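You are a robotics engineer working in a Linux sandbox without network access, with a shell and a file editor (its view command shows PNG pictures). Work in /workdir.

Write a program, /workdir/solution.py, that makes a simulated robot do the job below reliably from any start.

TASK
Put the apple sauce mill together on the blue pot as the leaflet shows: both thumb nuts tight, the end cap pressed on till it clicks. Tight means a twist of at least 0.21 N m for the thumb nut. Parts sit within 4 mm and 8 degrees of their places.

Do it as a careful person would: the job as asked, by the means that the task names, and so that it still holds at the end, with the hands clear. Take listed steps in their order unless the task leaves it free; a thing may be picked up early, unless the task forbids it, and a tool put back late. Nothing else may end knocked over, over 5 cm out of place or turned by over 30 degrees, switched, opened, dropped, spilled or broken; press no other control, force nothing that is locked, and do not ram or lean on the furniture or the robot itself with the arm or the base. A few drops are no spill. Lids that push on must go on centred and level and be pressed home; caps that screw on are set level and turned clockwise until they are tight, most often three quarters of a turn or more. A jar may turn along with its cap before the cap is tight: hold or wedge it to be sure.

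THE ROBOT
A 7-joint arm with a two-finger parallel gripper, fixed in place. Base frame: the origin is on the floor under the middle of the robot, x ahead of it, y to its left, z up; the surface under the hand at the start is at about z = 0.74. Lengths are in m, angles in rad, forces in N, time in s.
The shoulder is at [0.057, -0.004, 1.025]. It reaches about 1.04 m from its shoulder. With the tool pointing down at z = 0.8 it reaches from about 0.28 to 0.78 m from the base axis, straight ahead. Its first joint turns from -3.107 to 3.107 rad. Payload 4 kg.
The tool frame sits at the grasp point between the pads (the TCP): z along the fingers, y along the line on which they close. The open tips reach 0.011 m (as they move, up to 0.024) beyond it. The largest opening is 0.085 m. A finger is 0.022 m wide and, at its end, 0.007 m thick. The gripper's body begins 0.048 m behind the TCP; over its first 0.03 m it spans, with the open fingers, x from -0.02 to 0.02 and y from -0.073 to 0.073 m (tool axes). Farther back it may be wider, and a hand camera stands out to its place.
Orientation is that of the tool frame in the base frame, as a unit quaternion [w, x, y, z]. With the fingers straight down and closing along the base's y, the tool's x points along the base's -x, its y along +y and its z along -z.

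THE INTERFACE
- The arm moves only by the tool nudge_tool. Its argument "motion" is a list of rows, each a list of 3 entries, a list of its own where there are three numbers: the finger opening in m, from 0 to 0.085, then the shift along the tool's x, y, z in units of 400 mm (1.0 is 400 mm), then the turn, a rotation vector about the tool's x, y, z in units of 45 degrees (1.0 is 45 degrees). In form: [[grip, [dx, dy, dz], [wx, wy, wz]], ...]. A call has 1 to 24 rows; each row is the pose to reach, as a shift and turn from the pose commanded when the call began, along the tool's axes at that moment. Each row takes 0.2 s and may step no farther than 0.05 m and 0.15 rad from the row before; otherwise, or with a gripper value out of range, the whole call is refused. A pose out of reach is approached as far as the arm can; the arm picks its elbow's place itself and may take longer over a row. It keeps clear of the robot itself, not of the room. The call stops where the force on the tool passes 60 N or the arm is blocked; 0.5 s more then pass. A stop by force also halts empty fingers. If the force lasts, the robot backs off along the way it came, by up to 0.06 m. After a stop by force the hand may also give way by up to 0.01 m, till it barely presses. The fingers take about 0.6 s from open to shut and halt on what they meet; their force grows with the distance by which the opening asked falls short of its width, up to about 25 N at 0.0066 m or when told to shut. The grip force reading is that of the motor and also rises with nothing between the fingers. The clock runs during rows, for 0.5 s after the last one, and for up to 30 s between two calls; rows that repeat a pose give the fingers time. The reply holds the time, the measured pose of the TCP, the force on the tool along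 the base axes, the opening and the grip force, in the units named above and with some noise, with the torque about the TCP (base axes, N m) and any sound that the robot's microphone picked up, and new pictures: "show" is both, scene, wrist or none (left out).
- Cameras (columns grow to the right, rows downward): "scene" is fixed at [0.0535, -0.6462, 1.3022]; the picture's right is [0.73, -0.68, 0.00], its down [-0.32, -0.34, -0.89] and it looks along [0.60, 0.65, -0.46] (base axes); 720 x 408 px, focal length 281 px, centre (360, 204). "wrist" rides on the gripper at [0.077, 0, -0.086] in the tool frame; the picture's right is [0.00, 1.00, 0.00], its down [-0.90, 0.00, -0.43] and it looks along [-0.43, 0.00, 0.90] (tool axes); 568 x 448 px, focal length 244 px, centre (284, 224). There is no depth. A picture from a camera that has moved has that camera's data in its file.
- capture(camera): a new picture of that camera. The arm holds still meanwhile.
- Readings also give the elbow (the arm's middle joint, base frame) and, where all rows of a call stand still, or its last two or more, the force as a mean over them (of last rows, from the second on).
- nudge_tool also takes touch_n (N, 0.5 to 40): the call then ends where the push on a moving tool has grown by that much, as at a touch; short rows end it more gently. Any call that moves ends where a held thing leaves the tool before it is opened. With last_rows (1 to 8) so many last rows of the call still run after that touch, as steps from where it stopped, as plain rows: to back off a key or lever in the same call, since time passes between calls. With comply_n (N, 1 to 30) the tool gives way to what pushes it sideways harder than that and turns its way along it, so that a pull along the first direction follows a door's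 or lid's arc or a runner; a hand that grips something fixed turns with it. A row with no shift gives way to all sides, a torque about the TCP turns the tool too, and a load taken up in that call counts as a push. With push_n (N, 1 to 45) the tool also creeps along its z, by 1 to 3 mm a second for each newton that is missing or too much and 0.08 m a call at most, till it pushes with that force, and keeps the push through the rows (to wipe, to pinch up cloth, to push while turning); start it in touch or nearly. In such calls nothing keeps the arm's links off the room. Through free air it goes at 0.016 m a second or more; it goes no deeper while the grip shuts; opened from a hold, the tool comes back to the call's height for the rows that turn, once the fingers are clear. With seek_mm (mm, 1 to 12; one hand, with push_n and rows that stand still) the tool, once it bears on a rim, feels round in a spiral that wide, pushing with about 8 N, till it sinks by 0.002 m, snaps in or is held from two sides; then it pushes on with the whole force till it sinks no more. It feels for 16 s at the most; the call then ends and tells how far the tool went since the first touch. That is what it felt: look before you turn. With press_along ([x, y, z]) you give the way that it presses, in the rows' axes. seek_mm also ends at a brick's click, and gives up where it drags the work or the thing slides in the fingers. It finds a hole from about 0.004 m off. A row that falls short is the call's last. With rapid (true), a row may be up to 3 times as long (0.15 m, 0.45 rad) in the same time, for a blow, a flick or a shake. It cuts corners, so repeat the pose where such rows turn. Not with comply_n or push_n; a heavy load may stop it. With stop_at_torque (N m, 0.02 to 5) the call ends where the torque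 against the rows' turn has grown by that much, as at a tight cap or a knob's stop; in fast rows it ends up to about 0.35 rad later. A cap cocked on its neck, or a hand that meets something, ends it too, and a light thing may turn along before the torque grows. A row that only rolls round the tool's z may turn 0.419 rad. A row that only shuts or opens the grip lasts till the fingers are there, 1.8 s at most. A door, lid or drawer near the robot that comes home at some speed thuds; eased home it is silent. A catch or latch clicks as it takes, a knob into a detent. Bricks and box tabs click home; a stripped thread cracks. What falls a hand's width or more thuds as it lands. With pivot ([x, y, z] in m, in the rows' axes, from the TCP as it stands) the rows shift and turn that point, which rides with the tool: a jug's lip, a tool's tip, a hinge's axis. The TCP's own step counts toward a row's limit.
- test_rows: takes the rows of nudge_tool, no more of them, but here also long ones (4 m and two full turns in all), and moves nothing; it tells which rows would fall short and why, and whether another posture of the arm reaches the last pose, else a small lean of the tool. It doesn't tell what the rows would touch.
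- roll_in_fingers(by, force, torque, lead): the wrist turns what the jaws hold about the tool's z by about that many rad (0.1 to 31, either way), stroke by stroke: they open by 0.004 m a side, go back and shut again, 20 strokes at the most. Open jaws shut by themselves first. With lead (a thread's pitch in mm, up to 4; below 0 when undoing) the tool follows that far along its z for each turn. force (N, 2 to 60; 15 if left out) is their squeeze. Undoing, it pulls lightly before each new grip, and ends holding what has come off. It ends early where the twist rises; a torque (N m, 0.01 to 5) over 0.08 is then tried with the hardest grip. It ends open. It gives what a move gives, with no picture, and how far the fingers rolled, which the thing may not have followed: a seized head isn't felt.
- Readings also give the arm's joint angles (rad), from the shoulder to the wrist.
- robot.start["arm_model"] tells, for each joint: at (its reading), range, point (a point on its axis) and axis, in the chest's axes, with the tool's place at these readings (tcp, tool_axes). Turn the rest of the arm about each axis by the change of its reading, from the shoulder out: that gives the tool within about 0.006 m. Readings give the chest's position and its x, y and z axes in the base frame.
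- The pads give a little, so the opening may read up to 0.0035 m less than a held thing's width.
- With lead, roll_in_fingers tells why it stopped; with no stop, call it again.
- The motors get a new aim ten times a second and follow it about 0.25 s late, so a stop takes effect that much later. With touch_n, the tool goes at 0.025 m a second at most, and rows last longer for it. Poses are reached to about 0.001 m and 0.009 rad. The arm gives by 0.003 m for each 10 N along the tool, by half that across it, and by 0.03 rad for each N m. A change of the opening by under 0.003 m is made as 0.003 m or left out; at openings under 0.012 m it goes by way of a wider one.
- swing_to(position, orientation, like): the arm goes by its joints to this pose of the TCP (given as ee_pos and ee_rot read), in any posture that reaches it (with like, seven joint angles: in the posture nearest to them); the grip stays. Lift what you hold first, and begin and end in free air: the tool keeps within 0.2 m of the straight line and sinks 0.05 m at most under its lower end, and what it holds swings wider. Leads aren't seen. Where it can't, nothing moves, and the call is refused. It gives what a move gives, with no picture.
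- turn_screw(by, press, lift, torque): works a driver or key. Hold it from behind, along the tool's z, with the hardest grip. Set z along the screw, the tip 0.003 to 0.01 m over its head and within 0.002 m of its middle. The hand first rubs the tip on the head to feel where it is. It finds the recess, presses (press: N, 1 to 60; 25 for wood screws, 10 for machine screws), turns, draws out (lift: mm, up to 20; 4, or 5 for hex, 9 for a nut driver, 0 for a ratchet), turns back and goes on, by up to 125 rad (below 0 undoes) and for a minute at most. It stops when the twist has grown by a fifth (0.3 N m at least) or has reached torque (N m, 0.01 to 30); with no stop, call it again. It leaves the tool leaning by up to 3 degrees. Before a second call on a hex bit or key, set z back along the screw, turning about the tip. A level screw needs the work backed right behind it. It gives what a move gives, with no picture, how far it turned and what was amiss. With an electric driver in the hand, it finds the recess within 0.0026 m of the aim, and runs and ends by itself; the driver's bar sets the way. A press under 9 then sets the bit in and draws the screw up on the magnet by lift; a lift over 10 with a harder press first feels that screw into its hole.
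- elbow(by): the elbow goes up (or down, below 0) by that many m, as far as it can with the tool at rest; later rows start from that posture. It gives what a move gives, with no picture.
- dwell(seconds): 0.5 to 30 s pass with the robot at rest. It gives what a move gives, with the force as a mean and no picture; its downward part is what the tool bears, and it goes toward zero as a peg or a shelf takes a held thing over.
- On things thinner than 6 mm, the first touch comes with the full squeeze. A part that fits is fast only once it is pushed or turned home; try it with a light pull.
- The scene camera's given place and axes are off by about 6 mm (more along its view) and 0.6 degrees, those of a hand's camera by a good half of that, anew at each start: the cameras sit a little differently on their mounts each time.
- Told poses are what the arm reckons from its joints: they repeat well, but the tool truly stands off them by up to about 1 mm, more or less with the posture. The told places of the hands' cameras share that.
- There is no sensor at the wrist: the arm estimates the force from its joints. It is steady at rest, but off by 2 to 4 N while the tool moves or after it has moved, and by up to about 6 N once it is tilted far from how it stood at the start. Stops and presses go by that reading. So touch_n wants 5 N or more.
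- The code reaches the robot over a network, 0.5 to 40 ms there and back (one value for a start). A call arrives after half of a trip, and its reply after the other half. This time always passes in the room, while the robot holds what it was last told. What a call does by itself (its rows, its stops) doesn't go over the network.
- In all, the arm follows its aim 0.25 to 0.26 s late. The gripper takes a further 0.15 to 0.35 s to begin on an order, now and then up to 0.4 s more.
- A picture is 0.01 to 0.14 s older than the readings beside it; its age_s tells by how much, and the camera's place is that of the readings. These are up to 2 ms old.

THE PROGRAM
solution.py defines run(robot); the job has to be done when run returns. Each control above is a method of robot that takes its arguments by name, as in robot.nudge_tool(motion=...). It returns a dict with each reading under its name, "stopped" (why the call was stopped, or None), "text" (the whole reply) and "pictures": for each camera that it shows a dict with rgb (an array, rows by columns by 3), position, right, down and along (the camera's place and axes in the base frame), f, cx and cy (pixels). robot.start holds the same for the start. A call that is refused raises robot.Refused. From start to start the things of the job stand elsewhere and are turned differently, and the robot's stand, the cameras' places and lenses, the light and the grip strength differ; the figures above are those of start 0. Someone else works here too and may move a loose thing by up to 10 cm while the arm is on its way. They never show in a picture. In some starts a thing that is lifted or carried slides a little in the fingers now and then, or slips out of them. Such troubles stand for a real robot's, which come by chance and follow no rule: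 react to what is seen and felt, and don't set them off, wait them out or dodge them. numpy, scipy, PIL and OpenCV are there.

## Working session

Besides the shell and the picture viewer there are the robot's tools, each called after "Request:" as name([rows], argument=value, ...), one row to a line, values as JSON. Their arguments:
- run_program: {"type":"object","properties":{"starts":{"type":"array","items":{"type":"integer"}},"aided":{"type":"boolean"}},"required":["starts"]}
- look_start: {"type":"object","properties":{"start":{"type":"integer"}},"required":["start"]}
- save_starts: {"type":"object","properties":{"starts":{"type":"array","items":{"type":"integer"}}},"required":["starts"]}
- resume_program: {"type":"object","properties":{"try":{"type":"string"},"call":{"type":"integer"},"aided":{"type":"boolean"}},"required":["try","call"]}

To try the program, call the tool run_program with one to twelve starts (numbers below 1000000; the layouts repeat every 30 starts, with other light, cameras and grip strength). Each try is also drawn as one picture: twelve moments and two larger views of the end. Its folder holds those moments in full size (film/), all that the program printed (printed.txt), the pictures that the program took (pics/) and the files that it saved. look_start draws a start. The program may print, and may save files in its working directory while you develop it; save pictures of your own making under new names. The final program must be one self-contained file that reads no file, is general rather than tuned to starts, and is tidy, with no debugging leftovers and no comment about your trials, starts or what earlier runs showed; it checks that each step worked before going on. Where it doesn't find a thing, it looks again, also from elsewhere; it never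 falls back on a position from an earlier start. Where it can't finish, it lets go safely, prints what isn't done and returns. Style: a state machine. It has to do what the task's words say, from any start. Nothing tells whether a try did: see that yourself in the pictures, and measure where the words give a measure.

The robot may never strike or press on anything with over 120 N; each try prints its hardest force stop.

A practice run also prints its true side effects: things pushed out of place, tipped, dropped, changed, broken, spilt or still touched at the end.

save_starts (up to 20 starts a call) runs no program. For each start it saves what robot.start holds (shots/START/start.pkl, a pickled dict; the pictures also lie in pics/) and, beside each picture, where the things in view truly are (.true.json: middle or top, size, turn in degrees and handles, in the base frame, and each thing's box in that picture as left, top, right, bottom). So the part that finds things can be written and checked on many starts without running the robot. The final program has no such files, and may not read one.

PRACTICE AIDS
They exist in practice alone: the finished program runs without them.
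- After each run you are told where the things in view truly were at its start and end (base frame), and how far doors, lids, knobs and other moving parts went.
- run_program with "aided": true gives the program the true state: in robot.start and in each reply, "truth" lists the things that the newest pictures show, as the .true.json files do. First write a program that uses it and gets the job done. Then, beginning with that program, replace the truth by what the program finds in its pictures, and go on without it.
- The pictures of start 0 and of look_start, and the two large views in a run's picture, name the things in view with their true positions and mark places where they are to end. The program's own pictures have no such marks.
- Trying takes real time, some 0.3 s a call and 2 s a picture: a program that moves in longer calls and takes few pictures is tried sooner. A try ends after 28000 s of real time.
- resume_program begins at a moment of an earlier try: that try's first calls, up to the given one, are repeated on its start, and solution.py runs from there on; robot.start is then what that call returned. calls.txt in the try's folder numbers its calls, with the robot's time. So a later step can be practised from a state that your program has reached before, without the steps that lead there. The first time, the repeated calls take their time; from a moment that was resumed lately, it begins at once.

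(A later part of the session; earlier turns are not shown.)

View /workdir/pics/a.png

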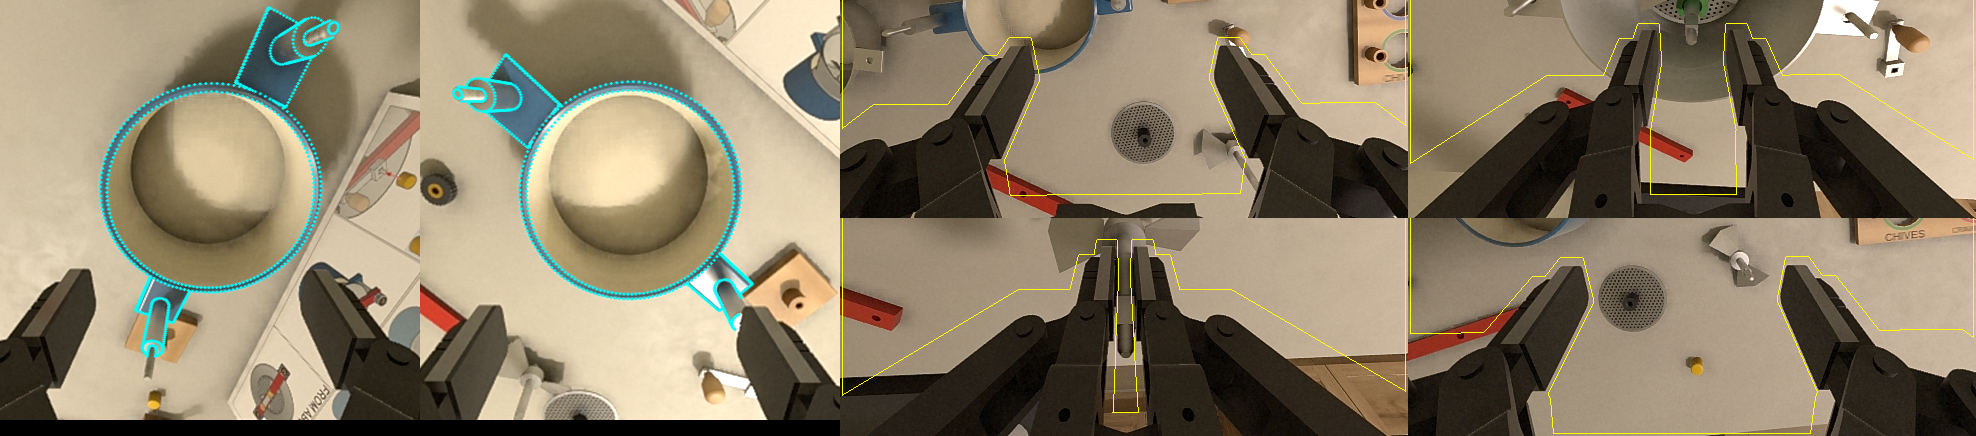

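```bash
cd /workdir && cat src/10_geometry.py && cat src/20_models.py
```

```text
import numpy as np
import cv2
from scipy.spatial.transform import Rotation

MM = 0.001
TABLE = 0.74
UP = np.array([0.0, 0.0, 1.0])


# ---------------------------------------------------------------- poses (4 x 4 matrices)

def pose(at=(0, 0, 0), turn=(0, 0, 0)):
    """A pose from a position and a rotation vector."""
    T = np.eye(4)
    T[:3, :3] = cv2.Rodrigues(np.array(turn, float))[0]
    T[:3, 3] = at
    return T


def shift(x=0.0, y=0.0, z=0.0):
    return pose((x, y, z))


def rot_x(a):
    return pose(turn=(a, 0, 0))


def rot_y(a):
    return pose(turn=(0, a, 0))


def rot_z(a):
    return pose(turn=(0, 0, a))


def inv(T):
    out = np.eye(4)
    out[:3, :3] = T[:3, :3].T
    out[:3, 3] = -T[:3, :3].T @ T[:3, 3]
    return out


def apply(T, points):
    return np.asarray(points) @ T[:3, :3].T + T[:3, 3]


def moved(T, by=(0, 0, 0), turn=(0, 0, 0)):
    """T shifted, and turned about its own origin, in the axes of the frame it is given in."""
    out = pose(turn=turn) @ T
    out[:3, 3] = T[:3, 3] + by
    return out


def turn_between(A, B):
    """The rotation vector from A to B, in A's axes."""
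    return Rotation.from_matrix(A[:3, :3].T @ B[:3, :3]).as_rotvec()


def distance(A, B):
    return float(np.linalg.norm(A[:3, 3] - B[:3, 3]))


def yaw_of(T):
    return float(np.arctan2(T[1, 0], T[0, 0]))


def lean_of(T):
    return float(np.arccos(np.clip(T[2, 2], -1, 1)))


def wrap(a, period=2 * np.pi):
    return (a + period / 2) % period - period / 2


def unit(v):
    return v / np.maximum(np.linalg.norm(v, axis=-1, keepdims=True), 1e-12)


# ---------------------------------------------------------------- shapes

class Shape:
    """A surface as triangles, and as short pieces of edge with the normals of the faces beside them."""

    FIELDS = ("point", "tangent", "length", "left", "right", "sharp", "weight", "triangles")

    def __init__(self, **arrays):
        self.__dict__.update(arrays)

    def __add__(self, other):
        return Shape(**{k: np.concatenate([getattr(self, k), getattr(other, k)]) for k in self.FIELDS})

    def placed(self, T):
        R = T[:3, :3].T
        return Shape(**dict(self.__dict__, point=apply(T, self.point), triangles=apply(T, self.triangles),
                            tangent=self.tangent @ R, left=self.left @ R, right=self.right @ R))

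    def twice(self):
        """The shape together with its copy half a turn round."""
        return self + self.placed(rot_z(np.pi))

    def outline(self, eye):
        """Indices of the pieces that show as edges from a point, the shape's own cover left aside."""
        to_eye = eye - self.point
        a = np.einsum("ij,ij->i", self.left, to_eye) > 0
        b = np.einsum("ij,ij->i", self.right, to_eye) > 0
        return np.flatnonzero(np.where(self.sharp, a | b, a != b) & (self.weight > 0))


def pieces(count):
    return max(1, int(np.ceil(count)))


def make_shape(edges, quads, spacing):
    """edges: (from, to, normal, normal, sharp, weight); quads: four corners each; all in mm."""
    rows = []
    for a, b, left, right, sharp, weight in edges:
        length = np.linalg.norm(b - a)
        n = pieces(length / spacing)
        rows += [(MM * (a + (b - a) * (i + 0.5) / n), (b - a) / length, MM * length / n, left, right, sharp, weight)
                 for i in range(n)]
    quads = MM * np.array(quads, float)
    columns = [np.array(c) for c in zip(*rows)] + [np.concatenate([quads[:, :3], quads[:, [0, 2, 3]]])]
    return Shape(**dict(zip(Shape.FIELDS, columns)))


def lathe(profile, sides=32, spacing=2.0):
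    """A turned shape. profile: (radius, height[, weight of that rim]) in mm, outward along the foot, then up."""
    def ring(r, z, angles):
        return np.c_[r * np.cos(angles), r * np.sin(angles), np.full(len(angles), z)]

    angles = np.arange(sides + 1) * 2 * np.pi / sides
    rings = [ring(p[0] / np.cos(np.pi / sides), p[1], angles) for p in profile]
    normals = [unit(ring(b[1] - a[1], a[0] - b[0], angles + np.pi / sides)) for a, b in zip(profile, profile[1:])]
    edges, quads = [], []
    for i, p in enumerate(profile):
        below, above = normals[max(i - 1, 0)], normals[min(i, len(normals) - 1)]
        sharp = below is above or below[0] @ above[0] < 0.8
        for k in range(sides):
            if p[0] > 0:
                edges.append((rings[i][k], rings[i][k + 1], below[k], above[k], sharp, p[2] if len(p) > 2 else 1))
            if i < len(normals):
                quads.append([rings[i][k], rings[i][k + 1], rings[i + 1][k + 1], rings[i + 1][k]])
                if abs(above[0, 2]) < 0.95:
                    edges.append((rings[i][k], rings[i + 1][k], above[k], above[(k - 1) % sides], False, 1))
    return make_shape(edges, quads, spacing)


def block(x, y, z, foot=1.0, spacing=2.0):
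    """A box between two limits on each axis, in mm; foot is the weight of its lower edges."""
    low, high = ([np.array([x[i], y[j], h], float) for i, j in ((0, 0), (1, 0), (1, 1), (0, 1))] for h in z)
    sides = [np.array(n, float) for n in ((0, -1, 0), (1, 0, 0), (0, 1, 0), (-1, 0, 0))]
    edges, quads = [], [low[::-1], high]
    for k in range(4):
        m = (k + 1) % 4
        edges += [(high[k], high[m], UP, sides[k], True, 1), (low[k], low[m], -UP, sides[k], True, foot),
                  (low[k], high[k], sides[k], sides[k - 1], True, foot)]
        quads.append([low[k], low[m], high[m], high[k]])
    return make_shape(edges, quads, spacing)


def sheet(corners, spacing=2.0):
    """A thin plate with the given corners in mm."""
    c = np.array(corners, float)
    edges = [(a, b, UP, -UP, True, 1) for a, b in zip(c, np.roll(c, -1, axis=0))]
    return make_shape(edges, [[c[0], a, b, b] for a, b in zip(c[1:], c[2:])], spacing)


def bore(radius, z, x=0.0, weight=1.0):
    """The mouth of a hole in an upper face."""
    return lathe([(radius + 0.01, z, 0), (radius, z, weight)], sides=24).placed(shift(MM * x))


def covered(points, triangles):
    """Which points a triangle hides from the origin."""
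    a, b, c = triangles[:, 0], triangles[:, 1], triangles[:, 2]
    normal = np.cross(b - a, c - a)
    side = np.einsum("ij,ij->i", normal, a)
    keep = np.abs(side) > 1e-13
    a, b, c, normal, side = a[keep], b[keep], c[keep], normal[keep], side[keep]
    sign = np.sign(side)[:, None]
    near = (points * (1 - 1.2 * MM / np.linalg.norm(points, axis=1, keepdims=True))).astype(np.float32)
    hit = near @ (normal / side[:, None]).T.astype(np.float32) > 1
    for u, v in ((a, b), (b, c), (c, a)):
        hit &= near @ (np.cross(u, v) * sign).T.astype(np.float32) > 0
    return hit.any(axis=1)


# ---------------------------------------------------------------- the hand

CAMERA = pose((0.0762, 0.0, -0.0858)) @ rot_y(-0.4443) @ rot_z(np.pi / 2)


def tip_of(opening):
    """How far the finger tips reach beyond the TCP at an opening."""
    return np.interp(opening, (0, 0.02, 0.04, 0.06, 0.085), (0.0242, 0.0238, 0.0218, 0.0183, 0.011))


def corners_of(x, y, z):
    return np.array([(i, j, k) for i in x for j in y for k in z])


def hand_hulls(opening):
    """Corner points of convex bodies that hold the fingers and the palm, in the tool's frame."""
    half, tip = opening / 2, tip_of(opening) - 0.001
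    pad = corners_of((-0.011, 0.011), (half, half + 0.0075), (tip, tip - 0.038))
    back = corners_of((-0.008, 0.008), (half + 0.003, half + 0.015), (tip - 0.008, tip - 0.04))
    link = np.vstack([corners_of((-0.015, 0.015), (half, half + 0.031), (tip - 0.038, tip - 0.05)),
                      corners_of((-0.02, 0.02), (0.004 + half / 3, 0.075), (-0.07,))])
    palm = corners_of((-0.02, 0.02), (-0.03, 0.03), (-0.053, -0.07))
    return [h * (1, side, 1) for h in (pad, back, link) for side in (1, -1)] + [palm]


# ---------------------------------------------------------------- the parts (mm, from the foot's middle)

STUD = 104


def rounded_top(radius, top, fillet):
    return [(radius - fillet * (1 - np.cos(a)), top - fillet * (1 - np.sin(a)))
            for a in np.linspace(0, np.pi / 2, 4)] + [(0, top)]


def pot_shape():
    post = lathe([(7.5, 75.5), (7.5, 122), (3, 122), (3, 146, 0), (2, 147), (0, 147)], 16).placed(shift(STUD * MM))
    lug = block((78, 119), (-17, 17), (69, 75.5), foot=0.3) + post
    return lathe([(78, 0, 0.3), (78, 80), (73.3, 80), (73.3, 8, 0), (0, 8)], 48, 4) + lug.twice()


def hopper_shape():
    ear = sheet([(86, -13, 66), (119, -13, 66), (119, 13, 66), (86, 13, 66)]) + bore(4, 66, STUD)
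    wall = [(55, 0, 0.3), (55, 12, 0), (87, 66), (84.5, 66), (52, 9, 0.5), (52, 2.5, 0.5), (43, 2.5), (43, 0, 0)]
    return lathe(wall, 48, 4) + ear.twice()


def rotor_shape():
    blade = sheet([(12.2, -8, 17.5), (40.5, -24, 2), (47, 0, 14.5), (40, 24, 26), (10.5, 7, 26)])
    shaft = lathe([(0, 0), (3, 0, 0), (3, 17, 0), (12.5, 17), (12.5, 27), (5, 27), (5, 73), (0, 73)], 24)
    pin = lathe([(3, 84), (3, 94, 0), (2, 95), (0, 95)], 16)
    return shaft + block((-3.8, 3.8), (-3.8, 3.8), (73, 84)) + pin + blade.twice()


def crank_shape():
    hole = sheet([(-4.3, -4.3, 12.5), (4.3, -4.3, 12.5), (4.3, 4.3, 12.5), (-4.3, 4.3, 12.5)])
    knob = lathe([(7.3, 5.5), (12, 17.5)] + rounded_top(12, 42, 5), 24).placed(shift(63.3 * MM))
    return block((-11, 11), (-11, 11), (0, 12.5), 0.3) + hole + block((11, 72.5), (-7, 7), (0, 5.5), 0.3) + knob


SHAPES = {
    "pot": pot_shape(),
    "hopper": hopper_shape(),
    "disc": lathe([(0, 0), (51, 0, 0.3), (51, 3), (10, 3), (10, 20), (4.7, 20), (3.3, 19), (3.3, 8, 0), (0, 8)], 40, 3),
    "rotor": rotor_shape(),
    "sleeve": lathe([(5.5, 0), (10.5, 0), (10.5, 30), (6.5, 30), (5.5, 29), (5.5, 0, 0)], 24, 1.5),
    "bar": block((-119, 119), (-12, 12), (0, 10), 0.3) + bore(5.5, 10) + bore(3.6, 10, STUD).twice(),
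    "nut": lathe([(3.2, 0), (7, 0, 0), (7, 4.7, 0), (13.7, 4.7), (13.7, 18), (3.2, 18), (3.2, 0, 0)], 24, 1.5)
    + bore(6.3, 18),
    "crank": crank_shape(),
    "cap": lathe([(0, 0), (9.5, 0)] + rounded_top(9.5, 16, 2.7), 24, 1.5),
}
```

```bash
cd /workdir && cat src/30_vision.py && cat src/40_hand.py && ls dev && cat dev/env.py dev/build.sh
```

```text
# ---------------------------------------------------------------- pictures

def rigid(position, x, y, z):
    u, _, vt = np.linalg.svd(np.stack([x, y, z], axis=1))
    T = np.eye(4)
    T[:3, :3], T[:3, 3] = u @ vt, position
    return T


def sample(image, uv, mode=cv2.INTER_LINEAR):
    """The image's values at an array of pixel positions; zero outside."""
    flat = uv.reshape(-1, 2).astype(np.float32)
    padded = np.zeros((-(-max(len(flat), 1) // 1024) * 1024, 2), np.float32)
    padded[:len(flat)] = flat
    out = cv2.remap(image, padded.reshape(-1, 1024, 2), None, mode)
    return out.reshape(len(padded), -1)[:len(flat)].reshape(uv.shape[:-1] + image.shape[2:])


class View:
    """A picture of the hand's camera, with the pose it was taken from and its colour gradients."""

    def __init__(self, picture, opening, mount):
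        self.rgb = picture["rgb"]
        self.f = picture["f"]
        self.centre = np.array([picture["cx"], picture["cy"]]) - 0.5
        self.told = rigid(*(picture[k] for k in ("position", "right", "down", "along")))
        self.opening = opening
        self.remount(mount)
        smooth = cv2.GaussianBlur(self.rgb.astype(np.float32), (0, 0), 0.7)
        level = cv2.GaussianBlur(smooth.mean(axis=2), (0, 0), 3)[..., None] + 25
        self.gx = cv2.Scharr(smooth, cv2.CV_32F, 1, 0, scale=1 / 32) / level
        self.gy = cv2.Scharr(smooth, cv2.CV_32F, 0, 1, scale=1 / 32) / level
        self.grain = float(np.median(np.linalg.norm(self.gx[:250], axis=2)))

    def remount(self, mount):
        """Takes on a correction of the camera's told place on the hand."""
        self.camera = self.told @ mount
        self.free = self.clear_of_hand(mount)

    def clear_of_hand(self, mount):
        mask = np.full(self.rgb.shape[:2], 255, np.uint8)
        for hull in hand_hulls(self.opening):
            corners = self.pixels(apply(inv(CAMERA @ mount), hull))
            cv2.fillConvexPoly(mask, cv2.convexHull(np.round(corners).astype(np.int32)), 0)
        return cv2.erode(mask, np.ones((5, 5), np.uint8), borderValue=0)

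    def pixels(self, points):
        """Pixel positions of points in the camera's frame."""
        return points[..., :2] / np.maximum(points[..., 2:], 0.005) * self.f + self.centre

    def project(self, points):
        return self.pixels(apply(inv(self.camera), points))

    def on_level(self, uv, z):
        """Where the rays through pixels meet a level plane."""
        rays = np.concatenate([(uv - self.centre) / self.f, np.ones(uv.shape[:-1] + (1,))], axis=-1)
        rays = rays @ self.camera[:3, :3].T
        return self.camera[:3, 3] + rays * (z - self.camera[2, 3]) / np.minimum(rays[..., 2:], -1e-3)

    def edges(self, shape, T, cover=None, masked=True):
        """The pieces of a shape at T (camera frame) that show: indices, pixels, normals and weights."""
        index = shape.outline(inv(T)[:3, 3])
        points = apply(T, shape.point[index])
        uv = self.pixels(points)
        seen = sample(self.free if masked else np.ones_like(self.free), uv, cv2.INTER_NEAREST) > 0
        triangles = apply(T, shape.triangles)
        if cover is not None:
            triangles = np.concatenate([triangles, apply(inv(self.camera), cover)])
        seen[seen] = ~covered(points[seen], triangles)
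        index, points, uv = index[seen], points[seen], uv[seen]
        along = self.pixels(points + shape.tangent[index] @ T[:3, :3].T * shape.length[index, None]) - uv
        weight = shape.weight[index] * np.minimum(np.linalg.norm(along, axis=1), 4) / 4
        return index, uv, unit(along[:, ::-1] * [1, -1]), weight

    def nearest_edges(self, uv, normal, reach):
        """For each pixel, how far along its normal the likeliest edge lies, and how clear it is (0 to 1)."""
        steps = np.arange(-np.ceil(4 * reach + 2), np.ceil(4 * reach + 2) + 1) / 2
        spots = uv[:, None] + steps[:, None] * normal[:, None]
        gx, gy = sample(self.gx, spots, cv2.INTER_CUBIC), sample(self.gy, spots, cv2.INTER_CUBIC)
        nx, ny = normal[:, None, :1], normal[:, None, 1:]
        across, along = np.linalg.norm(gx * nx + gy * ny, axis=2), np.linalg.norm(gx * ny - gy * nx, axis=2)
        before, here, after = across[:, :-2], across[:, 1:-1], across[:, 2:]
        clear = here ** 2 / (here ** 2 + 6 * along[:, 1:-1] ** 2 + (2 * self.grain + 0.008) ** 2)
        clear *= (here > before) & (here >= after)
        offset = steps[1:-1] + 0.25 * (after - before) / np.maximum(2 * here - before - after, 1e-9)
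        best = np.argmax(clear * here ** 0.3 * np.exp(-0.5 * (offset / reach) ** 2), axis=1)[:, None]
        clear = np.take_along_axis(clear, best, 1)[:, 0]
        return np.take_along_axis(offset, best, 1)[:, 0] * (clear > 0), clear


def adjust(sights, spread, reaches, start=None):
    """Finds the numbers x that lay the shapes' edges on those of the pictures.

    sights(x) lists (view, shape, pose in the camera's frame, options of View.edges); spread is how far each
    number may stray from 0. Gives x, the share of the edges that were met, and x's standard errors.
    """
    spread = np.asarray(spread, float)
    x = np.zeros(len(spread)) if start is None else start / spread
    share, normal_matrix = 0.0, np.eye(len(x))
    for reach in reaches:
        now = sights(x * spread)
        nudged = [sights((x + 0.01 * e) * spread) for e in np.eye(len(x))]
        rows = []
        for k, (view, shape, T, options) in enumerate(now):
            index, uv, normal, weight = view.edges(shape, T, **options)
            slopes = [((view.pixels(apply(s[k][2], s[k][1].point[index])) - uv) * normal).sum(1) / 0.01
                      for s in nudged]
            rows.append(np.column_stack([weight, *view.nearest_edges(uv, normal, reach), *slopes]))
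        rows = np.concatenate(rows)
        weight, offset, clear, J = rows[:, 0], rows[:, 1], rows[:, 2], rows[:, 3:]
        step = np.zeros(len(x))
        for _ in range(5):
            w = weight * clear / (1 + ((offset - J @ step) / (0.6 * reach)) ** 2) ** 2 / (0.3 + 0.4 * reach) ** 2
            normal_matrix = J.T @ (J * w[:, None]) + np.eye(len(x))
            step = np.linalg.solve(normal_matrix, J.T @ (w * offset) - x)
        x = x + step
        share = (weight * clear * np.exp(-0.5 * ((offset - J @ step) / 0.8) ** 2)).sum() / (weight.sum() + 3)
    return x * spread, float(share), np.sqrt(np.diag(np.linalg.inv(normal_matrix))) * spread


# ---------------------------------------------------------------- the arm

SHOULDER = np.array([0.06, 0.0, 1.0247])
UPPER, FORE, WRIST = 0.4208, 0.3143, 0.3095
LOWEST = np.array([-3.0, -2.1, -3.0, 0.2, -2.95, -1.98, -2.95])
HIGHEST = np.array([3.0, 2.1, 3.0, 2.48, 2.95, 1.98, 2.95])
FLIP = np.diag([-1.0, -1.0, 1.0, 1.0])
DOWN = np.diag([1.0, -1.0, -1.0, 1.0])


def tool_at(at, heading, tilt=0.0):
    """The tool pointing down with the camera toward heading; tilt swings the fingers that way too."""
    return pose(at) @ rot_z(heading) @ rot_y(-tilt) @ DOWN


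def bearing(at):
    return float(np.arctan2(at[1] - SHOULDER[1], at[0] - SHOULDER[0]))


def radius(at):
    return float(np.hypot(at[0] - SHOULDER[0], at[1] - SHOULDER[1]))


def joints_for(T):
    """The least strained joint angles with the elbow straight up, or None where they leave their ranges."""
    w = T[:3, 3] - WRIST * T[:3, 2] - SHOULDER
    bend = (w @ w - UPPER ** 2 - FORE ** 2) / (2 * UPPER * FORE)
    if abs(bend) >= 1:
        return None
    q1, q4 = np.arctan2(w[1], w[0]), np.arccos(bend)
    q2 = np.arctan2(np.hypot(w[0], w[1]), w[2]) - np.arctan2(FORE * np.sin(q4), UPPER + FORE * bend)
    M = (rot_z(q1) @ rot_y(q2 + q4)).T @ T @ FLIP
    options = [np.array([q1, q2, 0, q4, -np.arctan2(s * M[1, 2], s * M[0, 2]), s * np.arccos(np.clip(M[2, 2], -1, 1)),
                         -np.arctan2(s * M[2, 1], -s * M[2, 0])]) for s in (1, -1)]
    options = [q for q in options if np.all(q >= LOWEST) and np.all(q <= HIGHEST)]
    return min(options, key=strain, default=None)


def strain(q):
    return 0.2 * q[4] ** 2 + 0.1 * q[6] ** 2


def tool_for(q):
    return (pose(SHOULDER) @ rot_z(q[0]) @ rot_y(q[1]) @ shift(z=UPPER) @ rot_z(-q[2]) @ rot_y(q[3]) @ shift(z=FORE)
            @ rot_z(-q[4]) @ rot_y(q[5]) @ shift(z=WRIST) @ rot_z(-q[6]) @ FLIP)


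def between(A, B, step, turn):
    """Poses along the straight way from A to B, B included."""
    w = turn_between(A, B)
    n = pieces(max(distance(A, B) / step, np.linalg.norm(w) / turn))
    return [moved(A, (B - A)[:3, 3] * t, A[:3, :3] @ w * t) for t in np.arange(1, n + 1) / n]


class Hand:
    """The robot's controls in terms of poses in the base frame."""

    def __init__(self, robot):
        self.robot = robot
        self.mount = np.eye(4)
        self.bias = np.zeros(3)
        self.grip = 0.085
        self.take(robot.start)

    def take(self, reply):
        w, x, y, z = reply["ee_rot"]
        self.reading = pose(reply["ee_pos"], Rotation.from_quat([x, y, z, w]).as_rotvec())
        self.force = np.array(reply["ft_force"], float)
        self.width = reply["grip_width"]
        self.joints = np.array(reply["joint angles"], float)
        self.stopped, self.text = reply.get("stopped"), reply.get("text", "")

    @property
    def tool(self):
        return moved(self.reading, self.bias)

    def look(self):
        """A picture of the hand's camera, whose told place also refines the tool's."""
        view = View(self.robot.capture(camera="wrist")["pictures"]["wrist"], self.width, self.mount)
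        self.bias = (view.told @ inv(CAMERA))[:3, 3] - self.reading[:3, 3]
        return view

    def rows(self, poses, **options):
        """One call through the poses; False where it was stopped."""
        here = self.tool
        motion = [[float(self.grip), (apply(inv(here), T[:3, 3]) / 0.4).tolist(),
                   (turn_between(here, T) / (np.pi / 4)).tolist()] for T in poses]
        self.take(self.robot.nudge_tool(motion=motion, **options))
        return not self.stopped

    def line(self, goal, step=0.04, turn=0.13, rest=1, **options):
        """Goes straight to a pose; False where it was stopped."""
        while True:
            way = between(self.tool, goal, step, turn)
            if len(way) <= 20:
                return self.rows(way + [goal] * rest, **options)
            if not self.rows(way[:18], **options):
                return False

    def set_grip(self, opening, rest=2):
        self.grip = opening
        self.rows([self.tool] * rest)

    def swing(self, goal):
        x, y, z, w = Rotation.from_matrix(goal[:3, :3]).as_quat().tolist()
        self.take(self.robot.swing_to(position=goal[:3, 3].tolist(), orientation=[w, x, y, z],
                                      like=joints_for(goal).tolist()))
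M0.pkl
Mall.pkl
Ms.pkl
ba.py
ba2.py
base.py
build.sh
c1.py
c2.py
cal.py
data.py
env.py
ex1.py
ex2.py
ex3.py
ex4.py
ex5.py
ex6.py
ex7.py
ex8.py
kin.py
lay.py
m0.py
m1.py
m2.py
m3.py
m4.py
meas.py
mount26.py
show.py
tools.py
x.py
import sys,glob,pickle,json
sys.path.insert(0,'/workdir/dev')
from tools import *
for _f in sorted(glob.glob('/workdir/src/*.py')): exec(compile(open(_f).read(),_f,'exec'))
np.set_printoptions(precision=3,suppress=True,linewidth=170)
def overlay(view,items,c=None,half=None,N=420,gain=1.3,box=None):
    """items: (shape, world pose[, options]); zoomed crop around world point c"""
    if box is None:
        u=view.project(np.array(c,float));h=half*view.f/apply(inv(view.camera),c)[2]*1.1
    else: u,h=np.array(box[:2]),box[2]
    k=N/(2*h);A=np.array([[k,0,N/2-k*u[0]],[0,k,N/2-k*u[1]]])
    im=cv2.warpAffine(view.rgb[:,:,::-1].copy(),A,(N,N),flags=cv2.INTER_CUBIC)
    im=np.clip(255*(im/255.*gain)**.8,0,255).astype('u1')
    for it in items:
        i,uv,n,w=view.edges(it[0],inv(view.camera)@it[1],**(it[2] if len(it)>2 else {}))
        for p in uv@A[:,:2].T+A[:,2]: cv2.circle(im,(int(p[0]*16),int(p[1]*16)),14,(255,255,0),-1,cv2.LINE_AA,4)
    return im
#!/bin/bash
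# usage: build.sh [extra files appended]
cd /workdir && cat src/*.py "$@" > solution.py && python -c "import ast;ast.parse(open('solution.py').read())" && wc -l solution.py
```

```bash
cd /workdir && cat dev/data.py dev/cal.py dev/x.py dev/ex8.py; cat dev/tools.py | head -80; cat dev/m4.py
```

```text
exec(open('/workdir/dev/env.py').read())
import os,time
NAMES={'mill pot':'pot','mill hopper':'hopper','sieve disc':'disc','mill rotor':'rotor','spacer sleeve':'sleeve','bridge bar':'bar','mill crank':'crank','thumb nut':'nut','end cap':'cap'}
def raw(s): return [pickle.load(open(f,'rb')) for f in sorted(glob.glob(f'/workdir/runs/01[789]_start{s}/*.pkl'))]
def truth_of(R):
    T={}
    for d in R:
        for t in d['truth']: T[(t['name'],tuple(np.round(t['centre'],2)))]=t
    return list(T.values())
def tpose(t):
    T=pose(t['centre'][:2]+[t['foot_top_z'][0]],(0,0,np.radians(t['yaw'])))
    return T@shift(-.032) if t['name']=='mill crank' else T
def bright(rgb): return np.clip(255*(rgb[:,:,::-1]/255.*1.2)**.8,0,255).astype('u1').copy()
exec(open('/workdir/dev/data.py').read())
def tw(x): return pose(x[:3],x[3:6])
def planar(T,x): return moved(T,(x[0],x[1],0),(0,0,x[2]))
def calib(vs,items,reaches=(8,5,3,2,1.5,1,.7)):
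    def S(x):
        M=tw(x[:6]);Ts=[planar(T,x[6+3*i:9+3*i]) for i,(n,T) in enumerate(items)]
        return [(v,SHAPES[n],inv(v.told@M)@T,{}) for v in vs for (n,_),T in zip(items,Ts)]
    x,sh,sd=adjust(S,[.004]*3+[.008]*3+[.004,.004,.03]*len(items),reaches)
    return x,sh,sd
if __name__=='__main__':
  Ms={}
  for s in range(30):
    R=raw(s);T={NAMES[t['name']]:tpose(t) for t in truth_of(R) if t['name'] in NAMES}
    vs=[View(d['pc'],.085,np.eye(4)) for d in R]
    b,p=('bar',T['bar']),('pot',T['pot'])
    t0=time.time();xa,sa,sd=calib(vs,[b,p]);t1=time.time()
    Ms[s]=tw(xa[:6])
    def tip(x): return (apply(tw(x[:6])@inv(tw(xa[:6])),apply(inv(CAMERA),[0,0,.03]))-apply(inv(CAMERA),[0,0,.03]))@CAMERA[:3,:3].T*1e3
    out=[]
    for V,I in((vs[12:],[b]),(vs[:9],[b,p]),(vs[:5]+vs[12:],[b,p])):
        x,sh,_=calib(V,I);out.append(str(tip(x).round(1)))
    print(s,(xa[:6]*1e3).round(1),'%.2f'%sa,(xa[6:]*1e3).round(1)[[0,1,3,4]],*out,'%.1fs'%(t1-t0))
  pickle.dump(Ms,open('/workdir/dev/Mall.pkl','wb'))


import pickle
np.set_printoptions(precision=2,suppress=True,linewidth=170)
NAMES={'mill pot':'pot','mill hopper':'hopper','sieve disc':'disc','mill rotor':'rotor','spacer sleeve':'sleeve','bridge bar':'bar','mill crank':'crank','thumb nut':'nut','end cap':'cap'}
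def truths(tr):
    out={}
    for t in tr:
        n=NAMES.get(t['name'])
        if not n: continue
        T=pose(t['centre'][:2]+[t['foot_top_z'][0]],(0,0,np.radians(t['yaw'])))
        if n=='crank': T=T@shift(-.032)
        out.setdefault(n,[]).append(T)
    return out
_n=[0]
def snap(h,name):
    o=h.robot.capture(camera='wrist');pc=o['pictures']['wrist']
    v=View(pc,h.width,h.mount);h.bias=(v.told@inv(CAMERA))[:3,3]-h.reading[:3,3]
    pickle.dump(dict(pc=pc,tool=h.tool,width=h.width,mount=h.mount,truth=o.get('truth')),open(f'{_n[0]:02d}{name}.pkl','wb'));_n[0]+=1
    h.truth=o.get('truth')
    return v
def fit(views,shape,T,spread,reaches=(4,3,2,1.5,1,.7),opt={}):
    x,sh,sd=adjust(lambda x:[(v,shape,inv(v.camera)@moved(T,x[:3],x[3:]),opt) for v in views],spread,reaches)
    print('   fit',x*1e3,'share %.2f'%sh,sd*1e3)
    return moved(T,x[:3],x[3:])
FLAT=(.003,.003,1e-5,1e-5,1e-5,.03)
def say(h,n): print(n,'tool',h.tool[:3,3]*1e3,'F',h.force,'w %.1f'%(h.width*1e3),h.stopped or '', '|', h.text[h.text.find('sound'):][:80] if 'sound' in h.text else '')
def tru(h,*ns):
    for t in h.truth or []:
        if NAMES.get(t['name']) in ns: print('      true',t['name'],t['centre'],t['yaw'],t['tilt'],t['foot_top_z'])
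def up(T,z): return moved(T,(0,0,z))
def exact(h,T,n=2):
    for i in range(n):
        h.line(T,rest=2);v=h.look()
        e=np.r_[(T-h.tool)[:3,3],turn_between(h.tool,T)]*1e3
        print('   exact',e)
        if np.linalg.norm(e[:3])<.25: break
    return v
def go(h,T):
    h.swing(T)
    if h.stopped: print('swing stopped',h.stopped)
def inhand(h,v,name,G,spread=(.001,.001,.001,.02,.02,.02)):
    H=fit([v],SHAPES[name],h.tool@inv(G),spread);print('   lean %.2f'%np.degrees(lean_of(H)));return inv(H)@h.tool
def study(h,name,T,z=.13):
    c=T[:3,3];vs=[];az=bearing(c)
    h.line(moved(h.tool,(0,0,max(0,.95-h.tool[2,3]))));h.grip=.085
    for d in(.9,-.9):
        A=tool_at([c[0],c[1],c[2]+z],az+d)
        if not vs: go(h,tool_at([c[0],c[1],.96],az+d))
        h.line(A,rest=2);vs.append(snap(h,name))
    return fit(vs,SHAPES[name],T,FLAT)
def pick(h,name,T,G,opening):
    h.grip=opening
    exact(h,T@G@shift(z=-.05));h.line(T@G,step=.015,rest=2);v=snap(h,name+'at')
    h.set_grip(0,4);say(h,'shut');v=snap(h,name+'shut');tru(h,name)
    h.line(up(h.tool,.03),step=.015,rest=3);v=snap(h,name+'lift');tru(h,name)
    return inhand(h,v,name,G)
def put(h,name,goal,G,entry,opening,high=.98,release=True):
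    h.line(moved(h.tool,(0,0,high-h.tool[2,3])));A=goal@G;go(h,moved(A,(0,0,high-A[2,3])));say(h,'over')
    h.line(up(A,entry+.01),rest=2);v=snap(h,name+'hover');G=inhand(h,v,name,G);A=goal@G
    exact(h,up(A,entry+.003),3);snap(h,name+'near');tru(h,name)
    h.line(up(A,-.004),step=.003,touch_n=6);say(h,'down');print('left',(h.tool-A)[:3,3]*1e3);snap(h,name+'down');tru(h,name)
    if release:
        h.set_grip(opening,3);h.line(h.tool@shift(z=-.06),step=.02);snap(h,name+'free');tru(h,name)
    return G
def grasp(T,z,heading): return inv(T)@tool_at(T[:3,3]+[0,0,z],heading)
def best_of(T,z,period,off=0):
    az=bearing(T[:3,3]);return grasp(T,z,az+wrap(yaw_of(T)+off-az,period))
def nearest(goal,G,period):
    return goal@rot_z(wrap(bearing(goal[:3,3])-yaw_of(goal@G))-wrap(bearing(goal[:3,3])-yaw_of(goal@G),period))
def P(x,y,a=0): return pose((x,y,.74),(0,0,np.radians(a)))
def brief(h): print('  ',' / '.join(l for l in h.text.split('\n') if not l.startswith(('chest','elbow','joint','ee_rot'))))
def hover(h,name,goal,G,entry,high):
    h.line(moved(h.tool,(0,0,high-h.tool[2,3])));A=goal@G;go(h,moved(A,(0,0,high-A[2,3])))
    h.line(up(A,entry+.01),rest=2);v=snap(h,name+'hover');G=inhand(h,v,name,G);return G
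def probe(h,goal,G,entry,offs,depth=.005):
    for o in offs:
        A=goal@pose((o[0]*MM,o[1]*MM,0),(0,0,np.radians(o[2]) if len(o)>2 else 0))@G
        h.line(up(A,entry+.004),rest=2);h.line(up(A,entry+.003),rest=1)
        e0=goal@inv(h.tool@inv(G));e=inv(goal)@h.tool@inv(G)
        h.line(up(A,entry-depth),step=.004,touch_n=6,rest=0);f=inv(goal)@h.tool@inv(G)
        print(o,'from',e[:2,3]*1e3,'%.2f'%np.degrees(yaw_of(e)),'to',f[:2,3]*1e3,'%.2f'%np.degrees(yaw_of(f)),'z %.1f'%(f[2,3]*1e3),'STOP' if h.stopped else 'in',h.force)
        h.line(up(h.tool,goal[2,3]+entry+.004-(h.tool@inv(G))[2,3]),step=.01,rest=0)
def seek(h,**k):
    h.rows([h.tool]*3,push_n=k.pop('n',10),seek_mm=k.pop('mm',3),**k);brief(h)
def polar(r,az,z): return [0.06+r*np.cos(az),r*np.sin(az),z]
def run(robot):
    h=Hand(robot);seen={}
    def S(n):
        snap(h,n);seen.update(truths(h.truth))
    seen.update(truths(robot.start['truth']))
    for i,(r,az,t) in enumerate(((.40,.42,.05),(.40,-.55,.05),(.58,-.5,.35),(.58,-.1,.35),(.58,.3,.35))):
        T=tool_at(polar(r,az,1.0),az,t)
        if i==0: h.swing(T);h.line(T,rest=1)
        else: h.line(T,rest=2)
        S('sv')
    c=seen['pot'][0][:3,3];az=bearing(c);r=min(radius(c),.62)
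    for d,z in((1.9,.93),(.65,.96),(-.65,.93),(-1.9,.96)):
        h.line(tool_at(polar(r,az,z),az+d),rest=2);S('cp')
    for d in(-.35,0,.22):
        h.line(tool_at(polar(radius(c),az+d,.97),az+d,.4),rest=2);S('far')
    c=seen['bar'][0][:3,3];az=bearing(c);r=min(radius(c),.62)
    for d,z in((1.9,.915),(.65,.915),(-.65,.915),(-1.9,.915)):
        h.line(tool_at(polar(r,az,z),az+d),rest=2);S('cb')
import pickle,cv2,numpy as np,json,glob
def proj(pc,P):
    d=np.asarray(P,float)-np.array(pc['position']);z=d@np.array(pc['along'])
    return np.stack([d@np.array(pc['right'])/z*pc['f']+pc['cx'],d@np.array(pc['down'])/z*pc['f']+pc['cy']],-1)
def virt(pc,c,half,N=420,gain=1.3):
    """virtual camera looking at c, z up; the plane through c facing the camera, half-width 'half'"""
    c=np.array(c,float);v=c-pc['position'];v/=np.linalg.norm(v)
    r=np.array(pc['right'])*-1; r=r-v*(r@v); r/=np.linalg.norm(r); d=np.cross(v,r)
    g=np.linspace(-half,half,N);U,V=np.meshgrid(g,g)
    uv=proj(pc,c+U[...,None]*r+V[...,None]*d).astype('f4')
    return np.clip(cv2.remap(pc['rgb'][:,:,::-1].copy(),uv[...,0],uv[...,1],cv2.INTER_CUBIC)*gain,0,255).astype('u1')
def grid(ims,n):
    h=max(i.shape[0] for i in ims);w=max(i.shape[1] for i in ims)
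    ims=[np.pad(i,((0,h-i.shape[0]),(0,w-i.shape[1]),(0,0))) for i in ims]
    while len(ims)%n: ims.append(np.zeros_like(ims[0]))
    return np.vstack([np.hstack(ims[i:i+n]) for i in range(0,len(ims),n)])
def loadpic(x):
    j=json.load(open(x[:-3]+'json'));j={k:(np.array(v) if isinstance(v,list) else v) for k,v in j.items()};j['rgb']=cv2.imread(x)[:,:,::-1].copy();return j
def topview(pc,x0,x1,y0,y1,S,z=0.74):
    X,Y=np.meshgrid(np.arange(x1,x0,-S),np.arange(y1,y0,-S),indexing='ij')
    P=np.stack([X,Y,np.full(X.shape,z)],-1);uv=proj(pc,P).astype('f4')
    uv[(P-pc['position'])@pc['along']<0.02]=-99
    return cv2.remap(pc['rgb'][:,:,::-1].copy(),uv[...,0],uv[...,1],cv2.INTER_LINEAR)
exec(open('dev/meas.py').read());exec(open('dev/data.py').read().split('\n',1)[1])
Ms=pickle.load(open('dev/Mall.pkl','rb'))
def pot(R,H,w,lw,lx,lz,lt,pr,pz,sr,sx,top):
    lug=block((R,lx),(-lw,lw),(lz-lt,lz),foot=.3)+lathe([(pr,lz),(pr,pz),(sr,pz),(sr,top-1,0),(sr-1,top),(0,top)],16).placed(shift(sx*MM))
    return lathe([(R,0,.3),(R,H),(R-w,H),(R-w,8,0),(0,8)],48,4)+lug.twice()
def cap(R,H,f): return lathe([(R,0)]+rounded_top(R,H,f),24,1.5)
def crank(h,H,s,aw,at,L,kx,kr,kH,f,k0):
    sq=sheet([(-s,-s,H),(s,-s,H),(s,s,H),(-s,s,H)])
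    return block((-h,h),(-h,h),(0,H),foot=.3)+sq+block((h,L),(-aw,aw),(0,at),foot=.3)+lathe([(k0,at),(kr,at+12)]+rounded_top(kr,kH,f)).placed(shift(kx*MM))
r=(3,2,1.5,1,.7,.7);ims=[]
for s in(7,12,27):
    R=raw(s);T={NAMES[t['name']]:tpose(t) for t in truth_of(R) if t['name'] in NAMES};vs=[View(d['pc'],.085,Ms[s]) for d in R]
    a,b=measure(vs[3:12],pot,dict(R=(78,1),H=(80,1),w=(4.7,1),lw=(17,1),lx=(119,.5),lz=(75.5,2),lt=(6,2),pr=(7.5,1),pz=(122,2),sr=(3,.5),sx=(104,.5),top=(147,.5)),T['pot'],spread=(.003,.003,1e-5,1e-6,1e-6,.05),reaches=r,mount=Ms[s])[:2]
    if s==7: ims+=[overlay(vs[i],[(a,b)],b[:3,3]+[0,0,.09],.13) for i in(5,6)]
    measure(near(vs,T['cap'][:3,3],.4),cap,dict(R=(9.5,.5),H=(16,.3),f=(2.7,1)),T['cap'],reaches=r,spread=(.003,.003,1e-5,1e-6,1e-6,.05))
    measure(near(vs,T['crank'][:3,3],.4),crank,dict(h=(11,1),H=(12.5,1),s=(4.3,.5),aw=(7,1),at=(5.5,1),L=(72.5,1),kx=(63.3,1),kr=(12,.5),kH=(42,.5),f=(5,1),k0=(7.3,1)),T['crank'],reaches=r,spread=(.003,.003,1e-5,1e-6,1e-6,.05))
cv2.imwrite('pics/a.png',grid(ims,4))
```

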